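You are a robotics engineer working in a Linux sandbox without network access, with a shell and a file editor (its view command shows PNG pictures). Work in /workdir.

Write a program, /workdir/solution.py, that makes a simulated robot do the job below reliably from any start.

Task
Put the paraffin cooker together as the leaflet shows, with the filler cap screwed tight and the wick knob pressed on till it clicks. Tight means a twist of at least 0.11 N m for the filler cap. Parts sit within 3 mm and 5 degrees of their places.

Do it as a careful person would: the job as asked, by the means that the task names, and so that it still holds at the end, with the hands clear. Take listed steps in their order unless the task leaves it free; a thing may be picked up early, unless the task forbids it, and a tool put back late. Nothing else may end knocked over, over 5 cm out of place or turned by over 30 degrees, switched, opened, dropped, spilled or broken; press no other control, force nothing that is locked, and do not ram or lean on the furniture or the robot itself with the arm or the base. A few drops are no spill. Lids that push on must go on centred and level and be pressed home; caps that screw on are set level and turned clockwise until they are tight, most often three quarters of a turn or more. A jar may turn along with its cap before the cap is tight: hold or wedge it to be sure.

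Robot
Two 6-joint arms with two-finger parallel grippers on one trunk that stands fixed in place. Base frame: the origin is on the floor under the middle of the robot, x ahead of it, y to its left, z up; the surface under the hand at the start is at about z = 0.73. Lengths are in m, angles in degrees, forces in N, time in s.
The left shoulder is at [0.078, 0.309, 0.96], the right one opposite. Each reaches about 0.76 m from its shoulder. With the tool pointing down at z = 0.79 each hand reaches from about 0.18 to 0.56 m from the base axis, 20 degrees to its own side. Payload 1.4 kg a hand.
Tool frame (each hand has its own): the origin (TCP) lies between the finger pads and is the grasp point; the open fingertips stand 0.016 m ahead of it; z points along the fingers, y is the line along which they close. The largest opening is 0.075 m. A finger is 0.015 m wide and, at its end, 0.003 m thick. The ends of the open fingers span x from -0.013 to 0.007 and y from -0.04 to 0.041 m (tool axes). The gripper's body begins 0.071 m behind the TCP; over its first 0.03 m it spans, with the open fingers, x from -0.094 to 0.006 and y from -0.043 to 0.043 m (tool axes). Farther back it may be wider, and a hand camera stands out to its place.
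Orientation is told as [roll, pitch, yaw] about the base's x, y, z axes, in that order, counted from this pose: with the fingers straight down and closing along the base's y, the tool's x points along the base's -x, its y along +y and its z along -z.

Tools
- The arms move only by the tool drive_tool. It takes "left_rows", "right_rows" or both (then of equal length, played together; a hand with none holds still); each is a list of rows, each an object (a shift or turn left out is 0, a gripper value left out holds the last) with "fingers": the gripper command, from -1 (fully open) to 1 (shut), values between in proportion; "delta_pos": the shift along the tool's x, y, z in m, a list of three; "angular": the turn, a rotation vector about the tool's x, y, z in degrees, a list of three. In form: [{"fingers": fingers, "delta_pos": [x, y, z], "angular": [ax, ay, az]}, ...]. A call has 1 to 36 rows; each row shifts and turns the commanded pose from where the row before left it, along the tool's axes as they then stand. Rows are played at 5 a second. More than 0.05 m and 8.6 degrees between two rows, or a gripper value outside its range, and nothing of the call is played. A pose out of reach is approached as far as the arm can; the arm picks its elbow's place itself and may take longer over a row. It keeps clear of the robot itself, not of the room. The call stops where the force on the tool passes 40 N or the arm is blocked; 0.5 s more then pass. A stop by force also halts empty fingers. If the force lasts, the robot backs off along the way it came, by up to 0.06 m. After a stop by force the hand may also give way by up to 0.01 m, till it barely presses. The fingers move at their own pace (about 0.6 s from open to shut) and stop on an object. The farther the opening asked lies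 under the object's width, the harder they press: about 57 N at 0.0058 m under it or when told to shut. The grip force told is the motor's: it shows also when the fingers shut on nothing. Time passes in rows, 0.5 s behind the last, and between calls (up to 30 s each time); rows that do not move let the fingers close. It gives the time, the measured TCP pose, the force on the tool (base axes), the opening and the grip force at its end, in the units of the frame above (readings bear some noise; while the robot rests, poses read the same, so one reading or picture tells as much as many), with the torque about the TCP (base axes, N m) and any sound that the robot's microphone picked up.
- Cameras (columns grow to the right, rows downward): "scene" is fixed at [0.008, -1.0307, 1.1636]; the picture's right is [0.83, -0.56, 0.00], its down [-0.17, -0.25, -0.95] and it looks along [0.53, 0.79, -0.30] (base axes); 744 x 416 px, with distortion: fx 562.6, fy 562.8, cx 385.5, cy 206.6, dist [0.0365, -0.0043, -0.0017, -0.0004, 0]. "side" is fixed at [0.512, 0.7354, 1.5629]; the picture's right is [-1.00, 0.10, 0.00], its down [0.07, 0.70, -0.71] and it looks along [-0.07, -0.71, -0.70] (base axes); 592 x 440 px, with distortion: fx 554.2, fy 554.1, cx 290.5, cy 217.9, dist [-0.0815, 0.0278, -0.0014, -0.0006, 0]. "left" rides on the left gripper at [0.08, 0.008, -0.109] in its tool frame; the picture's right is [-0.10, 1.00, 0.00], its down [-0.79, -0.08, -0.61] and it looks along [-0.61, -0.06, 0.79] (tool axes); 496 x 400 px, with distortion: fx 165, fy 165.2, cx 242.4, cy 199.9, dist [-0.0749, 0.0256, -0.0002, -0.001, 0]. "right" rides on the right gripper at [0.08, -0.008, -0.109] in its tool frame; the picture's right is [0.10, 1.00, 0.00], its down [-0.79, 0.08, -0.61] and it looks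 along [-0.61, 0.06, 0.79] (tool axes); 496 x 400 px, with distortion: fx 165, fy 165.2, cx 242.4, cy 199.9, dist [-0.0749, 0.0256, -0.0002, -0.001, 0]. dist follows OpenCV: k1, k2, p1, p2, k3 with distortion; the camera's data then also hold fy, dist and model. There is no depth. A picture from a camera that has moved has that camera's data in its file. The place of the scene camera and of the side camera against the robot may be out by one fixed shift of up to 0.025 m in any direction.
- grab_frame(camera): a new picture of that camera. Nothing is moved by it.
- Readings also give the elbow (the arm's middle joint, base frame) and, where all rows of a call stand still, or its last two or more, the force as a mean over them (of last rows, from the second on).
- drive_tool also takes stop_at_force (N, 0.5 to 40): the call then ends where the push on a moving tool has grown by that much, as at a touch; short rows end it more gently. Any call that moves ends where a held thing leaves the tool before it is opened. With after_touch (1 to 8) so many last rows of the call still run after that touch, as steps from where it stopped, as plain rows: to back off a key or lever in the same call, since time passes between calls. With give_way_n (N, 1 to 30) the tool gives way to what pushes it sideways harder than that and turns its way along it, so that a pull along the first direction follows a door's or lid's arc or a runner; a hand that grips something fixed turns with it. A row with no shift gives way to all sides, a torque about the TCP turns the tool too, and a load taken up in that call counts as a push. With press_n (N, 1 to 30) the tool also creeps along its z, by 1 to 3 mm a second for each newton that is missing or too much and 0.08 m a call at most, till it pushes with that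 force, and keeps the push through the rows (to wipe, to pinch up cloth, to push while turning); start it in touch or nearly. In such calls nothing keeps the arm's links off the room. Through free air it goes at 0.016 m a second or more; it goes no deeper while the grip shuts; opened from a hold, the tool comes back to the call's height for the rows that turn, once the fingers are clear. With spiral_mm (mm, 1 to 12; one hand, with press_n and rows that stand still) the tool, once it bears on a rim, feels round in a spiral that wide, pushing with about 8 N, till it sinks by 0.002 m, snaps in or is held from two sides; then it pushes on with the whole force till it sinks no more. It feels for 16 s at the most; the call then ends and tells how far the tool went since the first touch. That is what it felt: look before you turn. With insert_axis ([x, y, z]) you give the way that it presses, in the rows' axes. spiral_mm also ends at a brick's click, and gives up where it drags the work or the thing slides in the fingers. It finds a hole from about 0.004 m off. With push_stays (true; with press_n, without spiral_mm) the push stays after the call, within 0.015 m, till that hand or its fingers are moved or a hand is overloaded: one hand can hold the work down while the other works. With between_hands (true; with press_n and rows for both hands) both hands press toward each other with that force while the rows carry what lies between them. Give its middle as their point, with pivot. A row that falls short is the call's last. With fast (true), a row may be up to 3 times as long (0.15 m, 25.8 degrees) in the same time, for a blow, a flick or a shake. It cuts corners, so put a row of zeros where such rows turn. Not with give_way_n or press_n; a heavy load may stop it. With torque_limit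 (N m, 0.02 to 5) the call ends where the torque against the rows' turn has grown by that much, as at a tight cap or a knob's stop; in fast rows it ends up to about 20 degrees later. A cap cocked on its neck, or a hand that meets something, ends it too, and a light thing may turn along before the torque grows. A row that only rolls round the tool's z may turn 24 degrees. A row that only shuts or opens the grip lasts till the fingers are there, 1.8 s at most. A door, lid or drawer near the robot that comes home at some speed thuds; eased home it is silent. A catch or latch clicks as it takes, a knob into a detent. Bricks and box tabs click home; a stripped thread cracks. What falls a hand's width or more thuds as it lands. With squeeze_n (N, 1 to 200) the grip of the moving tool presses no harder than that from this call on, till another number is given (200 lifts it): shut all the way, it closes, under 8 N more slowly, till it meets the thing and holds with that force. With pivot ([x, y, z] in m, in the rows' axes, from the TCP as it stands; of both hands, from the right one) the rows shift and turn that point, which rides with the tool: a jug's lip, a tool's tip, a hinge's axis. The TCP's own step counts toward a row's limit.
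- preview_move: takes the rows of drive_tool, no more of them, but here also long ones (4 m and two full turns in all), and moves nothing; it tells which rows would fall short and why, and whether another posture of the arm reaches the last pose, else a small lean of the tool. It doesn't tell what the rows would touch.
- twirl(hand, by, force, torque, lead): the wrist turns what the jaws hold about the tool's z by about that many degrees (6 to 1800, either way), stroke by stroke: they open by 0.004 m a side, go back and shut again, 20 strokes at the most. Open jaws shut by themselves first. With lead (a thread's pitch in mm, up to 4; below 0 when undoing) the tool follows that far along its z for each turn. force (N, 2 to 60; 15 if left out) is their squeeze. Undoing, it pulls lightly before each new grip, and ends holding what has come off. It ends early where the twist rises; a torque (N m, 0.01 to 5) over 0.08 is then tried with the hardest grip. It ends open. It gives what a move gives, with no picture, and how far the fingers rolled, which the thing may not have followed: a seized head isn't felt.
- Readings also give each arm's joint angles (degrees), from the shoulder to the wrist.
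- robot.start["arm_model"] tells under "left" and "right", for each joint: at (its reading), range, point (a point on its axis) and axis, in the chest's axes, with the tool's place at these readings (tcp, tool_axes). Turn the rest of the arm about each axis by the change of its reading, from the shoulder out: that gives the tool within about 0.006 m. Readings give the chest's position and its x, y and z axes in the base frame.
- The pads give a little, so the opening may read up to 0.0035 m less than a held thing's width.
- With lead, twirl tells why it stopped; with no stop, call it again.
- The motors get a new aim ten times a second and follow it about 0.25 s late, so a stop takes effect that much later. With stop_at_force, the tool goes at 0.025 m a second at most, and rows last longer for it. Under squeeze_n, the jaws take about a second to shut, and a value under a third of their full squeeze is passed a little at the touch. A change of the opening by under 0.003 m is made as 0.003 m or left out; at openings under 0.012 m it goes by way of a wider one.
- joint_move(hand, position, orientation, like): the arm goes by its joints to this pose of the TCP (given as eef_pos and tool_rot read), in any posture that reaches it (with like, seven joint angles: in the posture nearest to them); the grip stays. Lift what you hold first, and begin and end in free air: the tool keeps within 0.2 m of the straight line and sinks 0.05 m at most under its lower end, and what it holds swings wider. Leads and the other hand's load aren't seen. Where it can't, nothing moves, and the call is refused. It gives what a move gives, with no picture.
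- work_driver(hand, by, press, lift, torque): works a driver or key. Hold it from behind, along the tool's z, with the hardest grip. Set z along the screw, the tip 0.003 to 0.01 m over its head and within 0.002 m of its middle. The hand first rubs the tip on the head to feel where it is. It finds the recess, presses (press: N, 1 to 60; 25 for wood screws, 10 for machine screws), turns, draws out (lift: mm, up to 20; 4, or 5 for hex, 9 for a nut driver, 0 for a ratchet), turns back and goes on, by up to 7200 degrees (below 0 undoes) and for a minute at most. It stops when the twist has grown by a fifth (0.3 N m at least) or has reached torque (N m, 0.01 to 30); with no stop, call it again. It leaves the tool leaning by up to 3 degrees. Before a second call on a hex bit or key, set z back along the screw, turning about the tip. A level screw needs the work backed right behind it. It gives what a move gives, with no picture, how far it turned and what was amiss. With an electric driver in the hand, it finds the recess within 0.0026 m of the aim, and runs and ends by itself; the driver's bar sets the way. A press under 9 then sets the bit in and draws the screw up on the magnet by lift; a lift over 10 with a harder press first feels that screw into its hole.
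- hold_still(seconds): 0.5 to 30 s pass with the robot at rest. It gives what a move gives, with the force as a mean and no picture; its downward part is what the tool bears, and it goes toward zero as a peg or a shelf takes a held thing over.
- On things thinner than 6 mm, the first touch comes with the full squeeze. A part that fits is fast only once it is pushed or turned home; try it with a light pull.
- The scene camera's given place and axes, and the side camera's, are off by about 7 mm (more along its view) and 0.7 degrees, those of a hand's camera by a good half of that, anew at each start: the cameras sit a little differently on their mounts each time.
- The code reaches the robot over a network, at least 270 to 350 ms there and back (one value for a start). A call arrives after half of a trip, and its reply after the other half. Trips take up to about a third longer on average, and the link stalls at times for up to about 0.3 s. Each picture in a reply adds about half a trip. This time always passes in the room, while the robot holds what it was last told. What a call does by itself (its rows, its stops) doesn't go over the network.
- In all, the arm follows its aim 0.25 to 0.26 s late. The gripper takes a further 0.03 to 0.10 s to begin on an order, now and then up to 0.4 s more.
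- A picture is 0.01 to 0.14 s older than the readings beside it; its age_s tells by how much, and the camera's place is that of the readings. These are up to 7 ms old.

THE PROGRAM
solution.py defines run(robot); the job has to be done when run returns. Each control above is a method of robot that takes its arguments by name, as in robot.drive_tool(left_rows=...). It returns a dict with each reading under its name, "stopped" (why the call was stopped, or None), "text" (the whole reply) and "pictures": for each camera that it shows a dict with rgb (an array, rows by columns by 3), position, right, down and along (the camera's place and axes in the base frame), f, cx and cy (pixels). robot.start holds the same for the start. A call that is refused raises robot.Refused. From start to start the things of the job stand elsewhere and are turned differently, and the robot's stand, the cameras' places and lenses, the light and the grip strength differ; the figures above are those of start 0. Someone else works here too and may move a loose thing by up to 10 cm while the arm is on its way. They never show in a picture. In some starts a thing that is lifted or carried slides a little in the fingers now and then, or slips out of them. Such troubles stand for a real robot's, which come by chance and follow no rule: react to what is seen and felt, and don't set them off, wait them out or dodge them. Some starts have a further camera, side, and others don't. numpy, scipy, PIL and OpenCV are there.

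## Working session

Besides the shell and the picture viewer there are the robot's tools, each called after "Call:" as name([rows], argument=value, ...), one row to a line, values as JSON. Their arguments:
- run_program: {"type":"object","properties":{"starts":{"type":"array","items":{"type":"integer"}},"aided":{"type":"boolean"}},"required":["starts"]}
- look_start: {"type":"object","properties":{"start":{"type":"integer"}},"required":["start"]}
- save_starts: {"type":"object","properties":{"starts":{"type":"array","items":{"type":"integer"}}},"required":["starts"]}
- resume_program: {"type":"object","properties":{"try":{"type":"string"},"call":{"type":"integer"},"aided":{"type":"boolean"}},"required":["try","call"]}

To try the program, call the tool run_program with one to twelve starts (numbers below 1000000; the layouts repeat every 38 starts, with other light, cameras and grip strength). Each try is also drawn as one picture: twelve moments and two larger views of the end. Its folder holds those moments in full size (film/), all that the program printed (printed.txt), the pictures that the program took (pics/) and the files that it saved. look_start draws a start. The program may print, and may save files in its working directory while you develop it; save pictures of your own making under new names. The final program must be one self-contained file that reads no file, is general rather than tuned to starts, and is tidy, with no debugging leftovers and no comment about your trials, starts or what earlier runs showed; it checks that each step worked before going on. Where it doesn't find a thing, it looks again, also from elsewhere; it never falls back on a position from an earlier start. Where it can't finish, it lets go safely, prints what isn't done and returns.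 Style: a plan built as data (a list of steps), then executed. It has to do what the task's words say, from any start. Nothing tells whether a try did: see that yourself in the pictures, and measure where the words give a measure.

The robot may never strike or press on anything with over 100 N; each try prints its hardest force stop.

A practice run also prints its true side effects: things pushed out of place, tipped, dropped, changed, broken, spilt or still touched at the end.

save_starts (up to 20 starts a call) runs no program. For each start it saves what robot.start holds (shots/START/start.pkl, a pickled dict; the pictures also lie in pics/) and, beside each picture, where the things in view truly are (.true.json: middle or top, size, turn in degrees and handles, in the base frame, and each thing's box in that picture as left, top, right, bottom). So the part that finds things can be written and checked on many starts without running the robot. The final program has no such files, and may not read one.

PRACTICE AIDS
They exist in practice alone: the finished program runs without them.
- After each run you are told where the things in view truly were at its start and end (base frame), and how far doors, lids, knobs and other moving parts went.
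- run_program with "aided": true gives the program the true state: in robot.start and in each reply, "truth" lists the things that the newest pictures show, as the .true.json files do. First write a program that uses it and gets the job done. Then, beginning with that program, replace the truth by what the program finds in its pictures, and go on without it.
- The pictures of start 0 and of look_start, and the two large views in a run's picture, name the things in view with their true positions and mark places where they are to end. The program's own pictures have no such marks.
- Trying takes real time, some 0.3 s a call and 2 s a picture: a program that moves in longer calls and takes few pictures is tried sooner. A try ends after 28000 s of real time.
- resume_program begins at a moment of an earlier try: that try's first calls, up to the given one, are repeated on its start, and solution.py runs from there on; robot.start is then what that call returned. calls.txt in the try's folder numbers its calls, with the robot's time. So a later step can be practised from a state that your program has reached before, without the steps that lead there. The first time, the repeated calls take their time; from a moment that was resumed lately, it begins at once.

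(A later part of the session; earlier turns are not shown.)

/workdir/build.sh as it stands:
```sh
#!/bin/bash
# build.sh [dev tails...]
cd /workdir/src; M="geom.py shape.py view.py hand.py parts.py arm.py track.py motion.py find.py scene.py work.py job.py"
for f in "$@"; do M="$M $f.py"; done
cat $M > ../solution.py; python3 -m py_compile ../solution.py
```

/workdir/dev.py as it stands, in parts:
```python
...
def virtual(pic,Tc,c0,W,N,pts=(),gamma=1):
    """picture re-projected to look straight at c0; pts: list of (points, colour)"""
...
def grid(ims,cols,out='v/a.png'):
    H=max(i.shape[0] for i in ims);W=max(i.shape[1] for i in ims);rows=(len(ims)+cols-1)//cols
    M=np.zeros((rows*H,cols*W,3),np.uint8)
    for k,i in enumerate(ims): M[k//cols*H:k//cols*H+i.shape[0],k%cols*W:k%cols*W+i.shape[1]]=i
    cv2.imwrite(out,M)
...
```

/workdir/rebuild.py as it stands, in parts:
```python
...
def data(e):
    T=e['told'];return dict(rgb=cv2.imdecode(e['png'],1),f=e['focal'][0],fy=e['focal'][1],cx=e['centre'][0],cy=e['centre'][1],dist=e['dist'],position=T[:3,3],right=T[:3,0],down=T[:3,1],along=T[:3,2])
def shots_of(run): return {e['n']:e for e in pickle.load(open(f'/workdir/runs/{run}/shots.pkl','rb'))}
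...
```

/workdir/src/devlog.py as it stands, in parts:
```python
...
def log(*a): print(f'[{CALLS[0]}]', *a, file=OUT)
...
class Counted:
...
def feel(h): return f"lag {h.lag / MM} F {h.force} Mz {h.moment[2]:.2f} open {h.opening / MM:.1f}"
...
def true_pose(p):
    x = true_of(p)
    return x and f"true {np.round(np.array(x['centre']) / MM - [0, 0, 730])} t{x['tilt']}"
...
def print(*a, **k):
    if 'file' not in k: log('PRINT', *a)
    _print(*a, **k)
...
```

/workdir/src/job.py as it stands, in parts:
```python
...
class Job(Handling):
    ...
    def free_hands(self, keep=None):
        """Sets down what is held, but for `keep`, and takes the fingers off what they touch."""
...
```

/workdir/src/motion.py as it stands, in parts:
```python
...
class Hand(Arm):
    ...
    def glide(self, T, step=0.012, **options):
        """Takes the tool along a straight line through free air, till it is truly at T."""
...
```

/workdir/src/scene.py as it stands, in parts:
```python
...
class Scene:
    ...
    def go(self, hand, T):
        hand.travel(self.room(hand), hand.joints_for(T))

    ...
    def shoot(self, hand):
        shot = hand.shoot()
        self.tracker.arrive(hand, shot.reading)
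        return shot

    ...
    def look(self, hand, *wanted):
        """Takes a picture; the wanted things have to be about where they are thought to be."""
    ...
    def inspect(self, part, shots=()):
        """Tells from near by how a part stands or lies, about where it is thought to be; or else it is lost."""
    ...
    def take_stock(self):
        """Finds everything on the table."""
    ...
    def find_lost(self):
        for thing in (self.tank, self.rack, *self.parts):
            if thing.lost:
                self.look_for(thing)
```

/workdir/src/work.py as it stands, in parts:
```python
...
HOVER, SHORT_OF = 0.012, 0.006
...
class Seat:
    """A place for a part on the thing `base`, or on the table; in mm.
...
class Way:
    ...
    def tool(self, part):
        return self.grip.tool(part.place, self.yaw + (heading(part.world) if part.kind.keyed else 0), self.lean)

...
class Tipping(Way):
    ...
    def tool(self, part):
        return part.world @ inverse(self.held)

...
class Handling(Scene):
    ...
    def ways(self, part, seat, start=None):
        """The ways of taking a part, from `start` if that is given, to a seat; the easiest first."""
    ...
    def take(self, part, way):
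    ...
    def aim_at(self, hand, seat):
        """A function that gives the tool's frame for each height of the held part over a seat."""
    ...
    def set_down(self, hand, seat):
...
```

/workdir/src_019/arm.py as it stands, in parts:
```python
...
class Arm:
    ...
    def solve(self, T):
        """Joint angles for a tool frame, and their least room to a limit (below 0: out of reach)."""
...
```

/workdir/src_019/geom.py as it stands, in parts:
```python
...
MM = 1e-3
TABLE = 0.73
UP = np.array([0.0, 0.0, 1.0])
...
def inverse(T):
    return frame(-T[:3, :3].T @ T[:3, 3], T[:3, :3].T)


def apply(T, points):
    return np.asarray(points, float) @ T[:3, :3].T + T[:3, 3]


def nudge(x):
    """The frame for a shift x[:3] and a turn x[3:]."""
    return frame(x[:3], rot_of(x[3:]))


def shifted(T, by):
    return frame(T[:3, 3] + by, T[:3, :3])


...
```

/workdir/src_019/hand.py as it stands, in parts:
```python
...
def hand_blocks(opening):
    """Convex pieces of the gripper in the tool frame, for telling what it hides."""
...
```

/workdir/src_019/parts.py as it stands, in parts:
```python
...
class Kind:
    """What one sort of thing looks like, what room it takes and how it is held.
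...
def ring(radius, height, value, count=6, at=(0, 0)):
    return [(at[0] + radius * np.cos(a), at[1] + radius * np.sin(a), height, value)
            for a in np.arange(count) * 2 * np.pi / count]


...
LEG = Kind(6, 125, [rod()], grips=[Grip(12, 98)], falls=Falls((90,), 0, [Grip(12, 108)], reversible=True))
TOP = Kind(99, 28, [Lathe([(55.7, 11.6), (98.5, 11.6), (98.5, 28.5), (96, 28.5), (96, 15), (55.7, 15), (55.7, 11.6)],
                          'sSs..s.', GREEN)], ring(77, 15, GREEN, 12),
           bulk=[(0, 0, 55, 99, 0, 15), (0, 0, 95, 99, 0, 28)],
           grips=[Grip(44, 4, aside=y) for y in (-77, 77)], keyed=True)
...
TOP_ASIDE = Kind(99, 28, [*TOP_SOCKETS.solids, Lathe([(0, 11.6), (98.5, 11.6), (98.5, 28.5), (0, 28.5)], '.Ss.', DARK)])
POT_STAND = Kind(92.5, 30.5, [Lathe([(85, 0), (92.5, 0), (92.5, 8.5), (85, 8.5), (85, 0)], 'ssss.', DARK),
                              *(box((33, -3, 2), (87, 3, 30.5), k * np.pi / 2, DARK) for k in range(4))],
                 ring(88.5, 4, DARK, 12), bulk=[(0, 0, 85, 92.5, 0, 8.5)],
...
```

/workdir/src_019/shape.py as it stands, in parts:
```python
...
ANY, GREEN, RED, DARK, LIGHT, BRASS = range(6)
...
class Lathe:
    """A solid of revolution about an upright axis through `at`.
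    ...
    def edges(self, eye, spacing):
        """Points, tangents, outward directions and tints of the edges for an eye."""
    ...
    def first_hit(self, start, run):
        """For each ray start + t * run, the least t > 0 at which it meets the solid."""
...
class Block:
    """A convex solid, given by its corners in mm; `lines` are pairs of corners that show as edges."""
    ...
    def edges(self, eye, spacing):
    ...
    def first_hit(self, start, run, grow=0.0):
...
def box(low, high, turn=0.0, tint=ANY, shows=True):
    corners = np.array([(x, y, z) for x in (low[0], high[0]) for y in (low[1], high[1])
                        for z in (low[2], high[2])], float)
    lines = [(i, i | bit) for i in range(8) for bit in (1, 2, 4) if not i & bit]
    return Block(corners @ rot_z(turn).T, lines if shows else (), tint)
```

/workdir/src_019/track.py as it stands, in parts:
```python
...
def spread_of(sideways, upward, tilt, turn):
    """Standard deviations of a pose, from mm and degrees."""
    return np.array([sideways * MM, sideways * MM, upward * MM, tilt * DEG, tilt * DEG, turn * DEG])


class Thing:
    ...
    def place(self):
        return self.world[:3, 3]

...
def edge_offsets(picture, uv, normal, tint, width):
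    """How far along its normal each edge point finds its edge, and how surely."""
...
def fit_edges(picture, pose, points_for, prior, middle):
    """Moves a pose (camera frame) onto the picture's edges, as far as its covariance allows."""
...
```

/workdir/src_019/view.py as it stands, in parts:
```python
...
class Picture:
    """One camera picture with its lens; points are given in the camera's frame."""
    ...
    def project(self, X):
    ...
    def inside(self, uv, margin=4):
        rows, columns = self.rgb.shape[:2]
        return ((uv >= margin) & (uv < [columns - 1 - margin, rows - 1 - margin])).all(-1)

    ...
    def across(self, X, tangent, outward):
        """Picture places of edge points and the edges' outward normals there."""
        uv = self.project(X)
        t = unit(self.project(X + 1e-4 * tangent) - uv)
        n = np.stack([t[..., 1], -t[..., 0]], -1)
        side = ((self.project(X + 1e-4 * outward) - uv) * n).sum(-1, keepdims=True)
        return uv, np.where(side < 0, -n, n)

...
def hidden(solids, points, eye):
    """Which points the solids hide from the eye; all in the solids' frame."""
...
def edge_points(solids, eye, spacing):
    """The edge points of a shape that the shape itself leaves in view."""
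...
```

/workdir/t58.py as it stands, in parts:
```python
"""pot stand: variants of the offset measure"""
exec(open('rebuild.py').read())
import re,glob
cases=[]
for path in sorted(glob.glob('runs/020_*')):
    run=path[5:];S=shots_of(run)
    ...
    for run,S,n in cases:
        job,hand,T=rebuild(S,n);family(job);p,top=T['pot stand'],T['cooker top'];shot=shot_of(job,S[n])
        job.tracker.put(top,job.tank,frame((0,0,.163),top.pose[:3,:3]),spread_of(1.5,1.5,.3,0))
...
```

```bash
cd /workdir && export OMP_NUM_THREADS=1 && cat > t59.py <<'E'
"""joint shape of top and stand"""
exec(open('rebuild.py').read())
import re,glob
C=[]
for path in sorted(glob.glob('runs/020_*'))+[f'runs/019_start{s}' for s in (199,201,202,203,206,208,211,216,219,223,225)]:
    S=shots_of(path[5:]);n=max(k for k in S if 'cam' in S[k]);e=S[n]
    tr={t['name']:np.array(t['centre']) for t in e['truth']}
    W=e['things']['pot stand'].copy();W[:3,3]=e['things']['cooker top'][:3,3]
    off=W[:3,:3].T@np.r_[(tr['pot stand']-tr['cooker top'])[:2],0]
    C.append((Picture(data(e)),inverse(e['cam'])@W,off/MM,hand_blocks(e['opening']),e['eye'],e))
def make(off,rin,z0,rout,zt,rrim,zp,ri,ro,h,r0,r1,t,z1):
    o=off[:2]
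    sol=[Lathe([(rin,z0),(rout,z0),(rout,zt),(rrim,zt),(rrim,zp),(rin,zp),(rin,z0)],'sSs..s.',GREEN),
         Lathe([(ri,15),(ro,15),(ro,15+h),(ri,15+h),(ri,15)],'ssss.',DARK,o)]
    for k in range(4):
        b=box((r0,-t,17),(r1,t,15+z1),k*np.pi/2,DARK);sol.append(Block(b.corners/MM+np.r_[o,0],b.lines,DARK))
    return sol
P=dict(rin=55.7,z0=11.6,rout=98.5,zt=28.5,rrim=96,zp=15,ri=85,ro=92.5,h=8.5,r0=33,r1=87,t=3,z1=30.5)
def raw(sol,eye,sp): return np.concatenate([x for s in sol for x in s.edges(eye,sp)])
K=[k for k in P if k not in('rout','rrim')];poses=[c[1] for c in C]
for it in range(7):
    H=np.zeros((len(K),)*2);g=np.zeros(len(K));Q=[];width=1.5 if it<3 else .9
    for i,(p,_,off,blocks,eyeT,e) in enumerate(C):
        sol=make(off,**P)
        def ok_of(E,T):
            eye=inverse(T)[:3,3];X=apply(T,E[:,:3]);ok=p.inside(p.project(X),5)&(X[:,2]>.42*np.linalg.norm(X,axis=1));A=apply(eyeT,X)
            for b in blocks: ok&=~(b.first_hit(A,eyeT[:3,3]-A,.002)<1)
            return ok&~hidden(sol,E[:,:3]+4e-4*E[:,6:9],eye)
        def pf(T):
            E=raw(sol,inverse(T)[:3,3],.003);return E[ok_of(E,T)]
        f=fit_edges(p,poses[i],pf,np.diag(spread_of(1.5,1,.5,1)**2),TOP.middle);T=poses[i]=poses[i]@nudge(f.shift);Q.append(f.quality)
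        eye=inverse(T)[:3,3];E=raw(sol,eye,.003);ok=ok_of(E,T);E=E[ok]
        uv,nm=p.across(apply(T,E[:,:3]),E[:,3:6]@T[:3,:3].T,E[:,6:9]@T[:3,:3].T);o,w=edge_offsets(p,uv,nm,E[:,9].astype(int),width)
        J=[]
        for k in K:
            for d in (1e-3,-1e-3):
                F=raw(make(off,**{**P,k:P[k]+d}),eye,.003)
                if len(F)==len(ok): break
            J.append(((p.project(apply(T,F[ok,:3]))-uv)*nm).sum(1)/d)
        for j in range(6):
            s=np.zeros(6);s[j]=1e-6;J.append(((p.project(apply(T@nudge(s),E[:,:3]))-uv)*nm).sum(1)/1e-3)
        J=np.c_[np.array(J).T,np.ones(len(E))];A=J.T@(J*w[:,None])+np.diag([0]*len(K)+[1e-3]*6+[10]);b=J.T@(w*o);n=len(K)
        M=A[:n,n:]@np.linalg.inv(A[n:,n:]);H+=A[:n,:n]-M@A[n:,:n];g+=b[:n]-M@b[n:]
    st=np.array([1e4 if k=='z1' else 3 for k in K]);step=np.linalg.solve(H+np.diag(st),g)
    print(np.mean(Q).round(3),{k:round(v,1) for k,v in P.items()},flush=True)
    for k,s in zip(K,step): P[k]+=1.3*s
ims=[]
for i in (0,1,4,12,15,17):
    p,_,off,blocks,eyeT,e=C[i];T=poses[i];sol=make(off,**P);E=edge_points(sol,inverse(T)[:3,3],.006);W=e['cam']@T
    ims.append(virtual(p,e['cam'],apply(W,TOP.middle),.22,600,[(apply(W,E[:,:3]),(0,255,255))],.7))
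grid(ims,3)
E
time python3 t59.py
```

```text
Traceback (most recent call last):
  File "/workdir/t59.py", line 39, in <module>
    J.append(((p.project(apply(T,F[ok,:3]))-uv)*nm).sum(1)/d)
                                 ~^^^^^^^
IndexError: boolean index did not match indexed array along axis 0; size of axis is 672 but size of corresponding boolean axis is 670

real	0m1.893s
user	0m1.266s
sys	0m0.574s
```

```bash
cd /workdir && export OMP_NUM_THREADS=1 && sed -i 's/,eye,\.003)/,eye,.003137)/g; s/for d in (1e-3,-1e-3)/for d in (1e-4,-1e-4,1e-6)/' t59.py && time python3 t59.py
```

```text
0.471 {'rin': 55.7, 'z0': 11.6, 'rout': 98.5, 'zt': 28.5, 'rrim': 96, 'zp': 15, 'ri': 85, 'ro': 92.5, 'h': 8.5, 'r0': 33, 'r1': 87, 't': 3, 'z1': 30.5}
0.548 {'rin': np.float64(56.2), 'z0': np.float64(14.7), 'rout': 98.5, 'zt': np.float64(29.4), 'rrim': 96, 'zp': np.float64(18.3), 'ri': np.float64(83.6), 'ro': np.float64(94.9), 'h': np.float64(9.4), 'r0': np.float64(32.3), 'r1': np.float64(86.4), 't': np.float64(2.8), 'z1': np.float64(30.5)}
0.584 {'rin': np.float64(56.2), 'z0': np.float64(15.0), 'rout': 98.5, 'zt': np.float64(29.4), 'rrim': 96, 'zp': np.float64(18.6), 'ri': np.float64(84.6), 'ro': np.float64(96.1), 'h': np.float64(11.5), 'r0': np.float64(32.4), 'r1': np.float64(86.6), 't': np.float64(2.7), 'z1': np.float64(30.5)}
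0.589 {'rin': np.float64(56.2), 'z0': np.float64(15.0), 'rout': 98.5, 'zt': np.float64(29.5), 'rrim': 96, 'zp': np.float64(18.8), 'ri': np.float64(84.6), 'ro': np.float64(96.9), 'h': np.float64(11.6), 'r0': np.float64(32.3), 'r1': np.float64(86.7), 't': np.float64(2.7), 'z1': np.float64(30.5)}
0.588 {'rin': np.float64(56.1), 'z0': np.float64(14.8), 'rout': 98.5, 'zt': np.float64(29.4), 'rrim': 96, 'zp': np.float64(18.4), 'ri': np.float64(84.2), 'ro': np.float64(97.6), 'h': np.float64(10.7), 'r0': np.float64(32.3), 'r1': np.float64(86.5), 't': np.float64(2.9), 'z1': np.float64(30.5)}
0.59 {'rin': np.float64(56.0), 'z0': np.float64(14.7), 'rout': 98.5, 'zt': np.float64(29.3), 'rrim': 96, 'zp': np.float64(18.2), 'ri': np.float64(83.9), 'ro': np.float64(98.0), 'h': np.float64(10.1), 'r0': np.float64(32.3), 'r1': np.float64(86.4), 't': np.float64(2.9), 'z1': np.float64(30.5)}
0.587 {'rin': np.float64(56.0), 'z0': np.float64(14.7), 'rout': 98.5, 'zt': np.float64(29.3), 'rrim': 96, 'zp': np.float64(18.2), 'ri': np.float64(83.7), 'ro': np.float64(98.3), 'h': np.float64(9.7), 'r0': np.float64(32.2), 'r1': np.float64(86.4), 't': np.float64(2.9), 'z1': np.float64(30.5)}
real	0m13.920s
user	0m13.366s
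sys	0m0.580s
```

View /workdir/v/a.png

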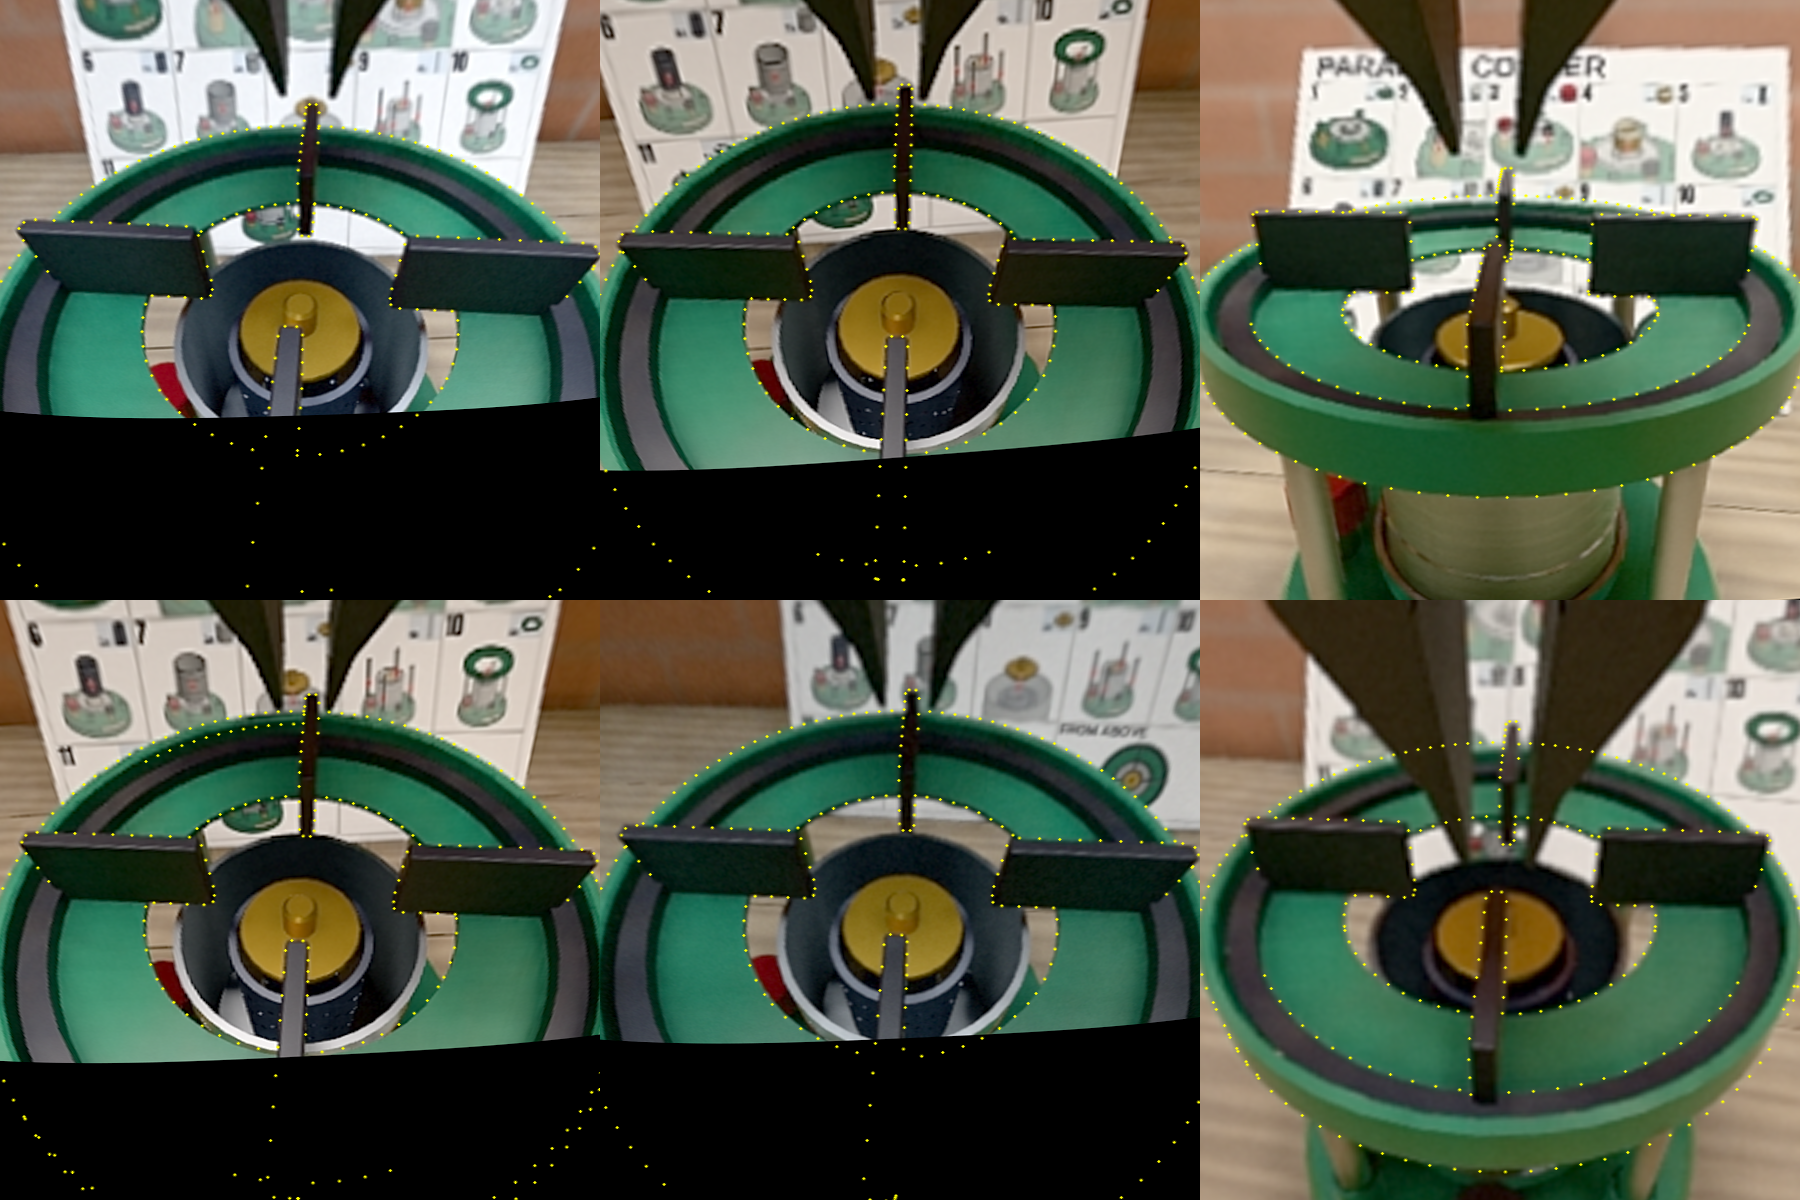

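```bash
cd /workdir && export OMP_NUM_THREADS=1 && sed -i "s/not in('rout','rrim')/not in('rout','rrim','ro')/; s/{k:round(v,1) for/{k:round(float(v),1) for/; s/rout=98.5/rout=99/; s/z1=30.5)/z1=30)/; s/range(7)/range(10)/" t59.py && time python3 t59.py
```

```text
0.473 {'rin': 55.7, 'z0': 11.6, 'rout': 99.0, 'zt': 28.5, 'rrim': 96.0, 'zp': 15.0, 'ri': 85.0, 'ro': 92.5, 'h': 8.5, 'r0': 33.0, 'r1': 87.0, 't': 3.0, 'z1': 30.0}
0.523 {'rin': 56.6, 'z0': 15.0, 'rout': 99.0, 'zt': 28.9, 'rrim': 96.0, 'zp': 18.2, 'ri': 84.5, 'ro': 92.5, 'h': 10.2, 'r0': 32.6, 'r1': 86.9, 't': 2.7, 'z1': 30.0}
0.528 {'rin': 56.5, 'z0': 15.2, 'rout': 99.0, 'zt': 28.9, 'rrim': 96.0, 'zp': 18.5, 'ri': 85.4, 'ro': 92.5, 'h': 12.1, 'r0': 32.7, 'r1': 87.0, 't': 2.6, 'z1': 30.0}
0.541 {'rin': 56.5, 'z0': 15.4, 'rout': 99.0, 'zt': 28.6, 'rrim': 96.0, 'zp': 18.6, 'ri': 86.3, 'ro': 92.5, 'h': 13.7, 'r0': 32.7, 'r1': 86.8, 't': 2.5, 'z1': 30.0}
0.558 {'rin': 56.4, 'z0': 14.9, 'rout': 99.0, 'zt': 29.2, 'rrim': 96.0, 'zp': 18.6, 'ri': 86.8, 'ro': 92.5, 'h': 14.5, 'r0': 32.5, 'r1': 87.0, 't': 2.8, 'z1': 30.0}
0.561 {'rin': 56.3, 'z0': 14.8, 'rout': 99.0, 'zt': 29.1, 'rrim': 96.0, 'zp': 18.2, 'ri': 87.0, 'ro': 92.5, 'h': 14.9, 'r0': 32.4, 'r1': 86.9, 't': 2.9, 'z1': 30.0}
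0.559 {'rin': 56.2, 'z0': 14.7, 'rout': 99.0, 'zt': 28.9, 'rrim': 96.0, 'zp': 17.9, 'ri': 87.1, 'ro': 92.5, 'h': 15.1, 'r0': 32.4, 'r1': 86.7, 't': 2.9, 'z1': 30.0}
0.559 {'rin': 56.1, 'z0': 14.6, 'rout': 99.0, 'zt': 28.8, 'rrim': 96.0, 'zp': 17.8, 'ri': 87.1, 'ro': 92.5, 'h': 15.1, 'r0': 32.4, 'r1': 86.6, 't': 2.9, 'z1': 30.0}
0.56 {'rin': 56.1, 'z0': 14.6, 'rout': 99.0, 'zt': 28.7, 'rrim': 96.0, 'zp': 17.7, 'ri': 87.1, 'ro': 92.5, 'h': 15.2, 'r0': 32.4, 'r1': 86.5, 't': 2.9, 'z1': 30.0}
0.56 {'rin': 56.1, 'z0': 14.6, 'rout': 99.0, 'zt': 28.7, 'rrim': 96.0, 'zp': 17.7, 'ri': 87.1, 'ro': 92.5, 'h': 15.2, 'r0': 32.4, 'r1': 86.5, 't': 2.9, 'z1': 30.0}
real	0m20.355s
user	0m19.696s
sys	0m0.651s
```

```bash
cd /workdir && export OMP_NUM_THREADS=1 && cat > t60.py <<'E'
"""shape of the top alone / stand alone"""
exec(open('rebuild.py').read())
import re,glob
name=sys.argv[1];C=[]
for path in sorted(glob.glob('runs/020_*')):
    S=shots_of(path[5:]);got=[]
    for n,e in S.items():
        if 'cam' not in e or name not in e['things']: continue
        W=e['things'][name];T=inverse(e['cam'])@W;p=Picture(data(e)) if np.linalg.norm(T[:3,3])<.27 and T[2,3]>.05 else None
        if p is None or not p.inside(p.project(T[:3,3]),30): continue
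        if W[2,3]>TABLE+.003 and (name=='pot stand' or e['things']['pot stand'][2,3]>TABLE+.003): continue
        got.append((p,T,None,hand_blocks(e['opening']),e['eye'],e))
    C+=got[::len(got)//6+1]
print(len(C))
if name=='cooker top':
    def make(off,rin,z0,rout,zt,rrim,zp,zi):
        return [Lathe([(rin,zi),(80,zi+.01),(rout,z0),(rout,zt),(rrim,zt),(rrim,zp),(rin,zp),(rin,zi)],'s.Ss..s.',GREEN)]
    P=dict(rin=55.7,z0=11.6,rout=99,zt=28,rrim=96,zp=15,zi=11.6);K=['rin','z0','zp','zi']
else:
    def make(off,ri,ro,h,r0,r1,t,z1,z0):
        return [Lathe([(ri,0),(ro,0),(ro,h),(ri,h),(ri,0)],'ssss.',DARK),*(box((r0,-t,z0),(r1,t,z1),k*np.pi/2,DARK) for k in range(4))]
    P=dict(ri=85,ro=92.5,h=8.5,r0=33,r1=87,t=3,z1=30.5,z0=2);K=[k for k in P if k!='ro']
s=open('t59.py').read();s=s[s.index('def raw'):].replace("K=[k for k in P if k not in('rout','rrim','ro')];",'').replace("1e4 if k=='z1' else 3","3").replace('(0,1,4,12,15,17)','range(0,len(C),len(C)//6+1)').replace('range(10)','range(6)')
exec(s)
E
python3 t60.py 'pot stand'; cp v/a.png v/b.png; python3 t60.py 'cooker top'
```

```text
20
0.679 {'ri': 85.0, 'ro': 92.5, 'h': 8.5, 'r0': 33.0, 'r1': 87.0, 't': 3.0, 'z1': 30.5, 'z0': 2.0}
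0.696 {'ri': 83.5, 'ro': 92.5, 'h': 6.4, 'r0': 32.3, 'r1': 86.8, 't': 2.6, 'z1': 29.3, 'z0': -0.2}
0.699 {'ri': 83.8, 'ro': 92.5, 'h': 6.6, 'r0': 32.5, 'r1': 86.8, 't': 2.5, 'z1': 29.4, 'z0': 0.1}
0.699 {'ri': 83.7, 'ro': 92.5, 'h': 6.6, 'r0': 32.4, 'r1': 86.8, 't': 2.5, 'z1': 29.4, 'z0': 0.0}
0.699 {'ri': 83.8, 'ro': 92.5, 'h': 6.6, 'r0': 32.4, 'r1': 86.8, 't': 2.6, 'z1': 29.4, 'z0': 0.1}
0.698 {'ri': 83.7, 'ro': 92.5, 'h': 6.6, 'r0': 32.4, 'r1': 86.8, 't': 2.6, 'z1': 29.4, 'z0': 0.1}
49
0.559 {'rin': 55.7, 'z0': 11.6, 'rout': 99.0, 'zt': 28.0, 'rrim': 96.0, 'zp': 15.0, 'zi': 11.6}
0.618 {'rin': 56.2, 'z0': 10.5, 'rout': 99.0, 'zt': 28.0, 'rrim': 96.0, 'zp': 14.4, 'zi': 13.2}
0.623 {'rin': 56.2, 'z0': 9.9, 'rout': 99.0, 'zt': 28.0, 'rrim': 96.0, 'zp': 14.1, 'zi': 13.0}
0.626 {'rin': 56.3, 'z0': 9.8, 'rout': 99.0, 'zt': 28.0, 'rrim': 96.0, 'zp': 14.1, 'zi': 13.0}
0.626 {'rin': 56.2, 'z0': 10.3, 'rout': 99.0, 'zt': 28.0, 'rrim': 96.0, 'zp': 14.2, 'zi': 13.1}
0.627 {'rin': 56.2, 'z0': 10.3, 'rout': 99.0, 'zt': 28.0, 'rrim': 96.0, 'zp': 14.3, 'zi': 13.1}
```

```bash
cd /workdir && export OMP_NUM_THREADS=1 && cp -r src src_020 && python3 - <<'E'
from ed import sub
import inspect; print(inspect.signature(sub))
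E
python3 - <<'E'
import re
s=open('/workdir/src/parts.py').read()
a=s.index("TOP = Kind(99, 28"); b=s.index("ring(77, 15, GREEN, 12)")
s=s[:a]+"""TOP = Kind(99, 28, [Lathe([(56.2, 12.7), (98.8, 11.2), (98.8, 28.2), (96, 28.2), (96, 14.6), (56.2, 14.6),
                           (56.2, 12.7)], 'sSs..s.', GREEN)], """+s[b:]
s=s.replace("[(85, 0), (92.5, 0), (92.5, 8.5), (85, 8.5), (85, 0)]","[(83.8, 0), (92.5, 0), (92.5, 6.6), (83.8, 6.6), (83.8, 0)]").replace("box((33, -3, 2), (87, 3, 30.5), k","box((32.4, -2.7, 0), (86.8, 2.7, 29.6), k")
open('/workdir/src/parts.py','w').write(s)
E
sed -i "s/for z,sz,order in .*/for z,sz,order in ((15,0,'ts'),(15,1.5,'ts'),(15,0.5,'tsts'),(14.5,0,'ts')):/" t58.py; python3 t58.py
```

```text
(f, a, b)
15 0 ts mean [-0.51 -0.16] sd [0.54 0.36] z 15.0 0.0
    [-0.2 -1.2 -0.8 -0.3 -0.9 -0.2 -0.9 -0.5 -0.8  0.5 -0.4 -0.  -1.3 -0.1 -0.8 -0.4 -0.3 -1.4 -0.7 -1.1  0.4  0.1 -0.6 -1.2 -0.1 -0.6 -0.2 -1.4  0.6]
15 1.5 ts mean [-0.35 -0.14] sd [0.59 0.36] z 14.7 0.3
    [-0.2 -1.2 -0.7 -0.  -0.8  0.4 -0.7 -0.1 -0.2  0.9 -0.1 -0.1 -1.3  0.1 -0.7 -0.3 -0.1 -1.1 -0.6 -1.1  0.4  0.3 -0.5 -1.2  0.1 -0.6 -0.2 -1.4  0.6]
15 0.5 tsts mean [-0.4  -0.15] sd [0.56 0.36] z 14.8 0.2
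    [-0.2 -1.2 -0.7 -0.2 -0.8  0.2 -0.7 -0.1 -0.3  0.7 -0.3 -0.1 -1.2  0.1 -0.7 -0.3 -0.2 -1.2 -0.6 -1.1  0.4  0.2 -0.5 -1.3  0.1 -0.6 -0.2 -1.4  0.6]
14.5 0 ts mean [-0.24 -0.14] sd [0.66 0.35] z 14.5 0.0
    [-0.1 -1.1 -0.5 -0.  -0.6  0.  -0.6 -0.3 -0.4  0.8 -0.2  0.2 -1.   0.2 -0.5 -0.  -0.1 -1.1 -0.4 -1.   0.6  0.4 -0.3 -1.2  0.2 -0.4 -0.2 -1.3  2. ]
```

```bash
cd /workdir && cat > src/x6.py <<'E'
@experiment
def run(robot):
    job = Job(Counted(robot)); job.take_stock(); top = job.top; home = top.place.copy()
    seat = Seat(job.tank, (0, 0), 177, 175, 163)
    for k in range(10):
        try:
            job.find_lost()
            way = job.ways(top, seat)[0]; hand = way.hand
            job.take(top, way)
            job.shoot(hand); log(' LOW', k, true_pose(top), feel(hand))
            if k % 2:
                hand.glide(shifted(hand.tool, 0.07 * UP), step=0.005)
                job.shoot(hand); log(' MID', k, true_pose(top), feel(hand))
            job.go(hand, job.aim_at(hand, seat)(seat.over + HOVER))
            job.look(hand, top); log(' HIGH', k, true_pose(top), feel(hand))
            job.set_down(hand, Seat(None, home[:2] / MM))
        except Trouble as t:
            log('TROUBLE', k, t, [h.tool[:3, 3] / MM for h in job.hands])
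            job.free_hands()
E
./build.sh devlog xr x6
```

```text
(no output)
```

Call:
run_program(starts=[203,211,202,216,209,206], aided=true)

```text
start 203: the program ran to its end; ended at 520 s after 292 calls; force stops 0; side effects: none; picture: runs/021_start203/film.png
truly, at the start (base frame, m): cooker tank middle [0.512, -0.139, 0.773], turned -87.0 degrees; wick carrier middle [0.355, -0.154, 0.749], turned -93.0 degrees; inner flame tube middle [0.381, -0.298, 0.772], turned 86.0 degrees; outer flame tube middle [0.387, -0.395, 0.772], turned -84.0 degrees; burner jacket middle [0.483, -0.534, 0.777], turned -88.0 degrees; flame spreader middle [0.373, -0.514, 0.744], turned 177.0 degrees; filler strainer middle [0.381, -0.062, 0.746], turned 1.0 degrees; cooker leg middle [0.51, 0.235, 0.798], turned -90.0 degrees; cooker leg middle [0.555, 0.235, 0.798], turned -90.0 degrees; cooker leg middle [0.6, 0.235, 0.798], turned -90.0 degrees; cooker leg middle [0.645, 0.235, 0.798], turned -90.0 degrees; cooker top middle [0.587, 0.083, 0.744], turned -90.0 degrees; pot stand middle [0.592, -0.367, 0.745], turned -90.0 degrees; filler cap middle [0.374, 0.243, 0.741], turned -4.0 degrees; wick knob middle [0.371, 0.141, 0.739], turned -174.0 degrees
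truly, at the end (base frame, m): cooker tank middle [0.512, -0.139, 0.773], turned -87.0 degrees; wick carrier middle [0.355, -0.154, 0.749], turned -93.0 degrees; inner flame tube middle [0.381, -0.298, 0.772], turned 86.0 degrees; outer flame tube middle [0.387, -0.395, 0.772], turned -84.0 degrees; burner jacket middle [0.483, -0.534, 0.777], turned -88.0 degrees; flame spreader middle [0.373, -0.514, 0.744], turned 177.0 degrees; filler strainer middle [0.381, -0.062, 0.746], turned 1.0 degrees; cooker leg middle [0.51, 0.235, 0.798], turned -90.0 degrees; cooker leg middle [0.555, 0.235, 0.798], turned -90.0 degrees; cooker leg middle [0.6, 0.235, 0.798], turned -90.0 degrees; cooker leg middle [0.645, 0.235, 0.798], turned -90.0 degrees; cooker top middle [0.594, 0.089, 0.744], turned -76.0 degrees; pot stand middle [0.592, -0.367, 0.745], turned -90.0 degrees; filler cap middle [0.374, 0.243, 0.741], turned -4.0 degrees; wick knob middle [0.371, 0.141, 0.739], turned -174.0 degrees; candle pack middle [0.572, 0.348, 0.748], turned 0.0 degrees
truly, parts that move: blue mailer right front ear turns from 90 (shut) to 0 (open) degrees: -0 at the start, -0 to -0 on the way, -0 at the end; blue mailer right inner wall turns from 90 (shut) to 0 (open) degrees: 0 at the start, 0 to 0 on the way, 0 at the end

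start 211: the program ran to its end; ended at 558 s after 291 calls; force stops 0; side effects: none; picture: runs/021_start211/film.png
truly, at the start (base frame, m): cooker tank middle [0.543, -0.106, 0.773], turned -90.0 degrees; wick carrier middle [0.381, -0.242, 0.749], turned -13.0 degrees; inner flame tube middle [0.403, -0.416, 0.772], turned 54.0 degrees; outer flame tube middle [0.376, -0.101, 0.772], turned 103.0 degrees; burner jacket middle [0.567, -0.51, 0.777], turned 60.0 degrees; flame spreader middle [0.395, -0.327, 0.744], turned -23.0 degrees; filler strainer middle [0.339, 0.369, 0.746], turned -141.0 degrees; cooker leg middle [0.509, 0.285, 0.798], turned -90.0 degrees; cooker leg middle [0.554, 0.285, 0.798], turned -90.0 degrees; cooker leg middle [0.599, 0.285, 0.798], turned -90.0 degrees; cooker leg middle [0.644, 0.285, 0.798], turned -90.0 degrees; cooker top middle [0.555, 0.113, 0.744], turned -92.0 degrees; pot stand middle [0.543, -0.325, 0.745], turned -95.0 degrees; filler cap middle [0.4, 0.118, 0.741], turned 27.0 degrees; wick knob middle [0.357, 0.046, 0.739], turned -101.0 degrees; blue mailer right front ear middle [0.374, 0.553, 0.731], turned to -0.0 degrees (shut 90.0, open 0.0)
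truly, at the end (base frame, m): cooker tank middle [0.543, -0.106, 0.773], turned -90.0 degrees; wick carrier middle [0.381, -0.242, 0.749], turned -13.0 degrees; inner flame tube middle [0.403, -0.416, 0.772], turned 54.0 degrees; outer flame tube middle [0.376, -0.101, 0.772], turned 103.0 degrees; burner jacket middle [0.567, -0.51, 0.777], turned 60.0 degrees; flame spreader middle [0.395, -0.327, 0.744], turned -23.0 degrees; filler strainer middle [0.339, 0.369, 0.746], turned -141.0 degrees; cooker leg middle [0.509, 0.285, 0.798], turned -90.0 degrees; cooker leg middle [0.554, 0.285, 0.798], turned -90.0 degrees; cooker leg middle [0.599, 0.285, 0.798], turned -90.0 degrees; cooker leg middle [0.644, 0.285, 0.798], turned -90.0 degrees; cooker top middle [0.563, 0.121, 0.744], turned -58.0 degrees; pot stand middle [0.543, -0.325, 0.745], turned -95.0 degrees; filler cap middle [0.4, 0.118, 0.741], turned 27.0 degrees; wick knob middle [0.357, 0.046, 0.739], turned -101.0 degrees; candle pack middle [0.572, 0.398, 0.748], turned 0.0 degrees
truly, parts that move: blue mailer right front ear turns from 90 (shut) to 0 (open) degrees: -0 at the start, -0 to -0 on the way, -0 at the end; blue mailer right inner wall turns from 90 (shut) to 0 (open) degrees: 0 at the start, 0 to 0 on the way, 0 at the end

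start 202: the program ran to its end; ended at 506 s after 277 calls; force stops 0; side effects: none; picture: runs/021_start202/film.png
truly, at the start (base frame, m): cooker tank middle [0.386, -0.146, 0.773], turned -87.0 degrees; wick carrier middle [0.226, 0.103, 0.749], turned 142.0 degrees; inner flame tube middle [0.284, 0.026, 0.772], turned 59.0 degrees; outer flame tube middle [0.255, -0.515, 0.772], turned -154.0 degrees; burner jacket middle [0.381, -0.566, 0.777], turned -137.0 degrees; flame spreader middle [0.295, -0.331, 0.744], turned -151.0 degrees; filler strainer middle [0.238, -0.213, 0.746], turned -130.0 degrees; cooker leg middle [0.36, 0.235, 0.798], turned -90.0 degrees; cooker leg middle [0.405, 0.235, 0.798], turned -90.0 degrees; cooker leg middle [0.45, 0.235, 0.798], turned -90.0 degrees; cooker leg middle [0.495, 0.235, 0.798], turned -90.0 degrees; cooker top middle [0.439, 0.084, 0.744], turned -89.0 degrees; pot stand middle [0.454, -0.37, 0.745], turned -95.0 degrees; filler cap middle [0.215, 0.178, 0.741], turned 152.0 degrees; wick knob middle [0.58, 0.229, 0.739], turned -77.0 degrees; candle pack middle [0.422, 0.348, 0.748], turned 0.0 degrees
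truly, at the end (base frame, m): cooker tank middle [0.386, -0.146, 0.773], turned -87.0 degrees; wick carrier middle [0.226, 0.103, 0.749], turned 142.0 degrees; inner flame tube middle [0.284, 0.026, 0.772], turned 59.0 degrees; outer flame tube middle [0.255, -0.515, 0.772], turned -154.0 degrees; burner jacket middle [0.381, -0.566, 0.777], turned -137.0 degrees; flame spreader middle [0.295, -0.331, 0.744], turned -151.0 degrees; filler strainer middle [0.238, -0.213, 0.746], turned -130.0 degrees; cooker leg middle [0.36, 0.235, 0.798], turned -90.0 degrees; cooker leg middle [0.405, 0.235, 0.798], turned -90.0 degrees; cooker leg middle [0.45, 0.235, 0.798], turned -90.0 degrees; cooker leg middle [0.495, 0.235, 0.798], turned -90.0 degrees; cooker top middle [0.443, 0.089, 0.744], turned -66.0 degrees; pot stand middle [0.454, -0.37, 0.745], turned -95.0 degrees; filler cap middle [0.215, 0.178, 0.741], turned 152.0 degrees; wick knob middle [0.58, 0.229, 0.739], turned -77.0 degrees; cooker leaflet middle [0.674, -0.152, 0.863], turned -90.0 degrees
truly, parts that move: blue mailer right inner wall turns from 90 (shut) to 0 (open) degrees: 0 at the start, 0 to 0 on the way, 0 at the end; blue mailer right wall top turns from 90 (shut) to 0 (open) degrees: 0 at the start, 0 to 0 on the way, 0 at the end

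start 216: the program ran to its end; ended at 506 s after 287 calls; force stops 0; side effects: none; picture: runs/021_start216/film.png
truly, at the start (base frame, m): cooker tank middle [0.47, -0.2, 0.773], turned -90.0 degrees; wick carrier middle [0.304, -0.405, 0.749], turned -65.0 degrees; inner flame tube middle [0.61, -0.242, 0.772], turned -68.0 degrees; outer flame tube middle [0.4, -0.431, 0.772], turned -66.0 degrees; burner jacket middle [0.349, -0.576, 0.777], turned -149.0 degrees; flame spreader middle [0.312, -0.25, 0.744], turned -34.0 degrees; filler strainer middle [0.301, 0.259, 0.746], turned -22.0 degrees; cooker leg middle [0.46, 0.185, 0.798], turned -90.0 degrees; cooker leg middle [0.505, 0.185, 0.798], turned -90.0 degrees; cooker leg middle [0.55, 0.185, 0.798], turned -90.0 degrees; cooker leg middle [0.595, 0.185, 0.798], turned -90.0 degrees; cooker top middle [0.496, 0.029, 0.744], turned -96.0 degrees; pot stand middle [0.563, -0.454, 0.745], turned -90.0 degrees; filler cap middle [0.338, 0.031, 0.741], turned 143.0 degrees; wick knob middle [0.652, 0.235, 0.739], turned 9.0 degrees; blue mailer right front ear middle [0.324, 0.453, 0.731], turned to -0.0 degrees (shut 90.0, open 0.0)
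truly, at the end (base frame, m): cooker tank middle [0.47, -0.2, 0.773], turned -90.0 degrees; wick carrier middle [0.304, -0.405, 0.749], turned -65.0 degrees; inner flame tube middle [0.61, -0.242, 0.772], turned -68.0 degrees; outer flame tube middle [0.4, -0.431, 0.772], turned -66.0 degrees; burner jacket middle [0.349, -0.576, 0.777], turned -149.0 degrees; flame spreader middle [0.312, -0.25, 0.744], turned -34.0 degrees; filler strainer middle [0.301, 0.259, 0.746], turned -22.0 degrees; cooker leg middle [0.46, 0.185, 0.798], turned -90.0 degrees; cooker leg middle [0.505, 0.185, 0.798], turned -90.0 degrees; cooker leg middle [0.55, 0.185, 0.798], turned -90.0 degrees; cooker leg middle [0.595, 0.185, 0.798], turned -90.0 degrees; cooker top middle [0.498, 0.033, 0.744], turned -66.0 degrees; pot stand middle [0.563, -0.454, 0.745], turned -90.0 degrees; filler cap middle [0.338, 0.031, 0.741], turned 143.0 degrees; wick knob middle [0.652, 0.235, 0.739], turned 9.0 degrees; blue mailer right front ear middle [0.324, 0.453, 0.731], turned to -0.0 degrees (shut 90.0, open 0.0)
truly, parts that move: blue mailer right front ear turns from 90 (shut) to 0 (open) degrees: -0 at the start, -0 to -0 on the way, -0 at the end; blue mailer right inner wall turns from 90 (shut) to 0 (open) degrees: 0 at the start, 0 to 0 on the way, 0 at the end

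start 209: the program ran to its end; ended at 499 s after 283 calls; force stops 0; side effects: none; picture: runs/021_start209/film.png
truly, at the start (base frame, m): cooker tank middle [0.484, -0.147, 0.773], turned -87.0 degrees; wick carrier middle [0.335, 0.198, 0.749], turned -54.0 degrees; inner flame tube middle [0.32, -0.515, 0.772], turned -126.0 degrees; outer flame tube middle [0.314, -0.388, 0.772], turned -142.0 degrees; burner jacket middle [0.444, -0.567, 0.777], turned -66.0 degrees; flame spreader middle [0.403, -0.407, 0.744], turned 10.0 degrees; filler strainer middle [0.324, 0.117, 0.746], turned -22.0 degrees; cooker leg middle [0.46, 0.235, 0.798], turned -90.0 degrees; cooker leg middle [0.505, 0.235, 0.798], turned -90.0 degrees; cooker leg middle [0.55, 0.235, 0.798], turned -90.0 degrees; cooker leg middle [0.595, 0.235, 0.798], turned -90.0 degrees; cooker top middle [0.529, 0.087, 0.744], turned -94.0 degrees; pot stand middle [0.553, -0.377, 0.745], turned -86.0 degrees; filler cap middle [0.367, 0.267, 0.741], turned -86.0 degrees; wick knob middle [0.315, 0.335, 0.739], turned 36.0 degrees; blue mailer right front ear middle [0.324, 0.503, 0.731], turned to -0.0 degrees (shut 90.0, open 0.0)
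truly, at the end (base frame, m): cooker tank middle [0.484, -0.147, 0.773], turned -87.0 degrees; wick carrier middle [0.335, 0.198, 0.749], turned -54.0 degrees; inner flame tube middle [0.32, -0.515, 0.772], turned -126.0 degrees; outer flame tube middle [0.314, -0.388, 0.772], turned -142.0 degrees; burner jacket middle [0.444, -0.567, 0.777], turned -66.0 degrees; flame spreader middle [0.403, -0.407, 0.744], turned 10.0 degrees; filler strainer middle [0.324, 0.117, 0.746], turned -22.0 degrees; cooker leg middle [0.46, 0.235, 0.798], turned -90.0 degrees; cooker leg middle [0.505, 0.235, 0.798], turned -90.0 degrees; cooker leg middle [0.55, 0.235, 0.798], turned -90.0 degrees; cooker leg middle [0.595, 0.235, 0.798], turned -90.0 degrees; cooker top middle [0.532, 0.094, 0.744], turned -73.0 degrees; pot stand middle [0.553, -0.377, 0.745], turned -86.0 degrees; filler cap middle [0.367, 0.267, 0.741], turned -86.0 degrees; wick knob middle [0.315, 0.335, 0.739], turned 36.0 degrees; cooker leaflet middle [0.771, -0.145, 0.863], turned -90.0 degrees
truly, parts that move: blue mailer right front ear turns from 90 (shut) to 0 (open) degrees: -0 at the start, -0 to -0 on the way, -0 at the end; blue mailer right inner wall turns from 90 (shut) to 0 (open) degrees: 0 at the start, 0 to 0 on the way, 0 at the end

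start 206: the program ran to its end; ended at 522 s after 309 calls; force stops 0; side effects: none; picture: runs/021_start206/film.png
truly, at the start (base frame, m): cooker tank middle [0.542, -0.148, 0.773], turned -95.0 degrees; wick carrier middle [0.378, -0.106, 0.749], turned 14.0 degrees; inner flame tube middle [0.38, -0.189, 0.772], turned -133.0 degrees; outer flame tube middle [0.367, -0.372, 0.772], turned 47.0 degrees; burner jacket middle [0.518, -0.556, 0.777], turned 94.0 degrees; flame spreader middle [0.382, -0.483, 0.744], turned 168.0 degrees; filler strainer middle [0.473, 0.289, 0.746], turned 68.0 degrees; cooker leg middle [0.51, 0.235, 0.798], turned -90.0 degrees; cooker leg middle [0.555, 0.235, 0.798], turned -90.0 degrees; cooker leg middle [0.6, 0.235, 0.798], turned -90.0 degrees; cooker leg middle [0.645, 0.235, 0.798], turned -90.0 degrees; cooker top middle [0.542, 0.084, 0.744], turned -95.0 degrees; pot stand middle [0.53, -0.383, 0.745], turned -87.0 degrees; filler cap middle [0.376, -0.027, 0.741], turned 126.0 degrees; wick knob middle [0.434, 0.228, 0.739], turned 116.0 degrees; blue mailer right front ear middle [0.374, 0.503, 0.731], turned to -0.0 degrees (shut 90.0, open 0.0)
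truly, at the end (base frame, m): cooker tank middle [0.542, -0.148, 0.773], turned -95.0 degrees; wick carrier middle [0.378, -0.106, 0.749], turned 14.0 degrees; inner flame tube middle [0.38, -0.189, 0.772], turned -133.0 degrees; outer flame tube middle [0.367, -0.372, 0.772], turned 47.0 degrees; burner jacket middle [0.518, -0.556, 0.777], turned 94.0 degrees; flame spreader middle [0.382, -0.483, 0.744], turned 168.0 degrees; filler strainer middle [0.473, 0.289, 0.746], turned 68.0 degrees; cooker leg middle [0.51, 0.235, 0.798], turned -90.0 degrees; cooker leg middle [0.555, 0.235, 0.798], turned -90.0 degrees; cooker leg middle [0.6, 0.235, 0.798], turned -90.0 degrees; cooker leg middle [0.645, 0.235, 0.798], turned -90.0 degrees; cooker top middle [0.546, 0.09, 0.744], turned -96.0 degrees; pot stand middle [0.53, -0.383, 0.745], turned -87.0 degrees; filler cap middle [0.376, -0.027, 0.741], turned 126.0 degrees; wick knob middle [0.434, 0.228, 0.739], turned 116.0 degrees; blue mailer right front ear middle [0.374, 0.503, 0.731], turned to -0.0 degrees (shut 90.0, open 0.0)
truly, parts that move: blue mailer right front ear turns from 90 (shut) to 0 (open) degrees: -0 at the start, -0 to -0 on the way, -0 at the end; blue mailer right inner wall turns from 90 (shut) to 0 (open) degrees: 0 at the start, 0 to 0 on the way, 0 at the end
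```

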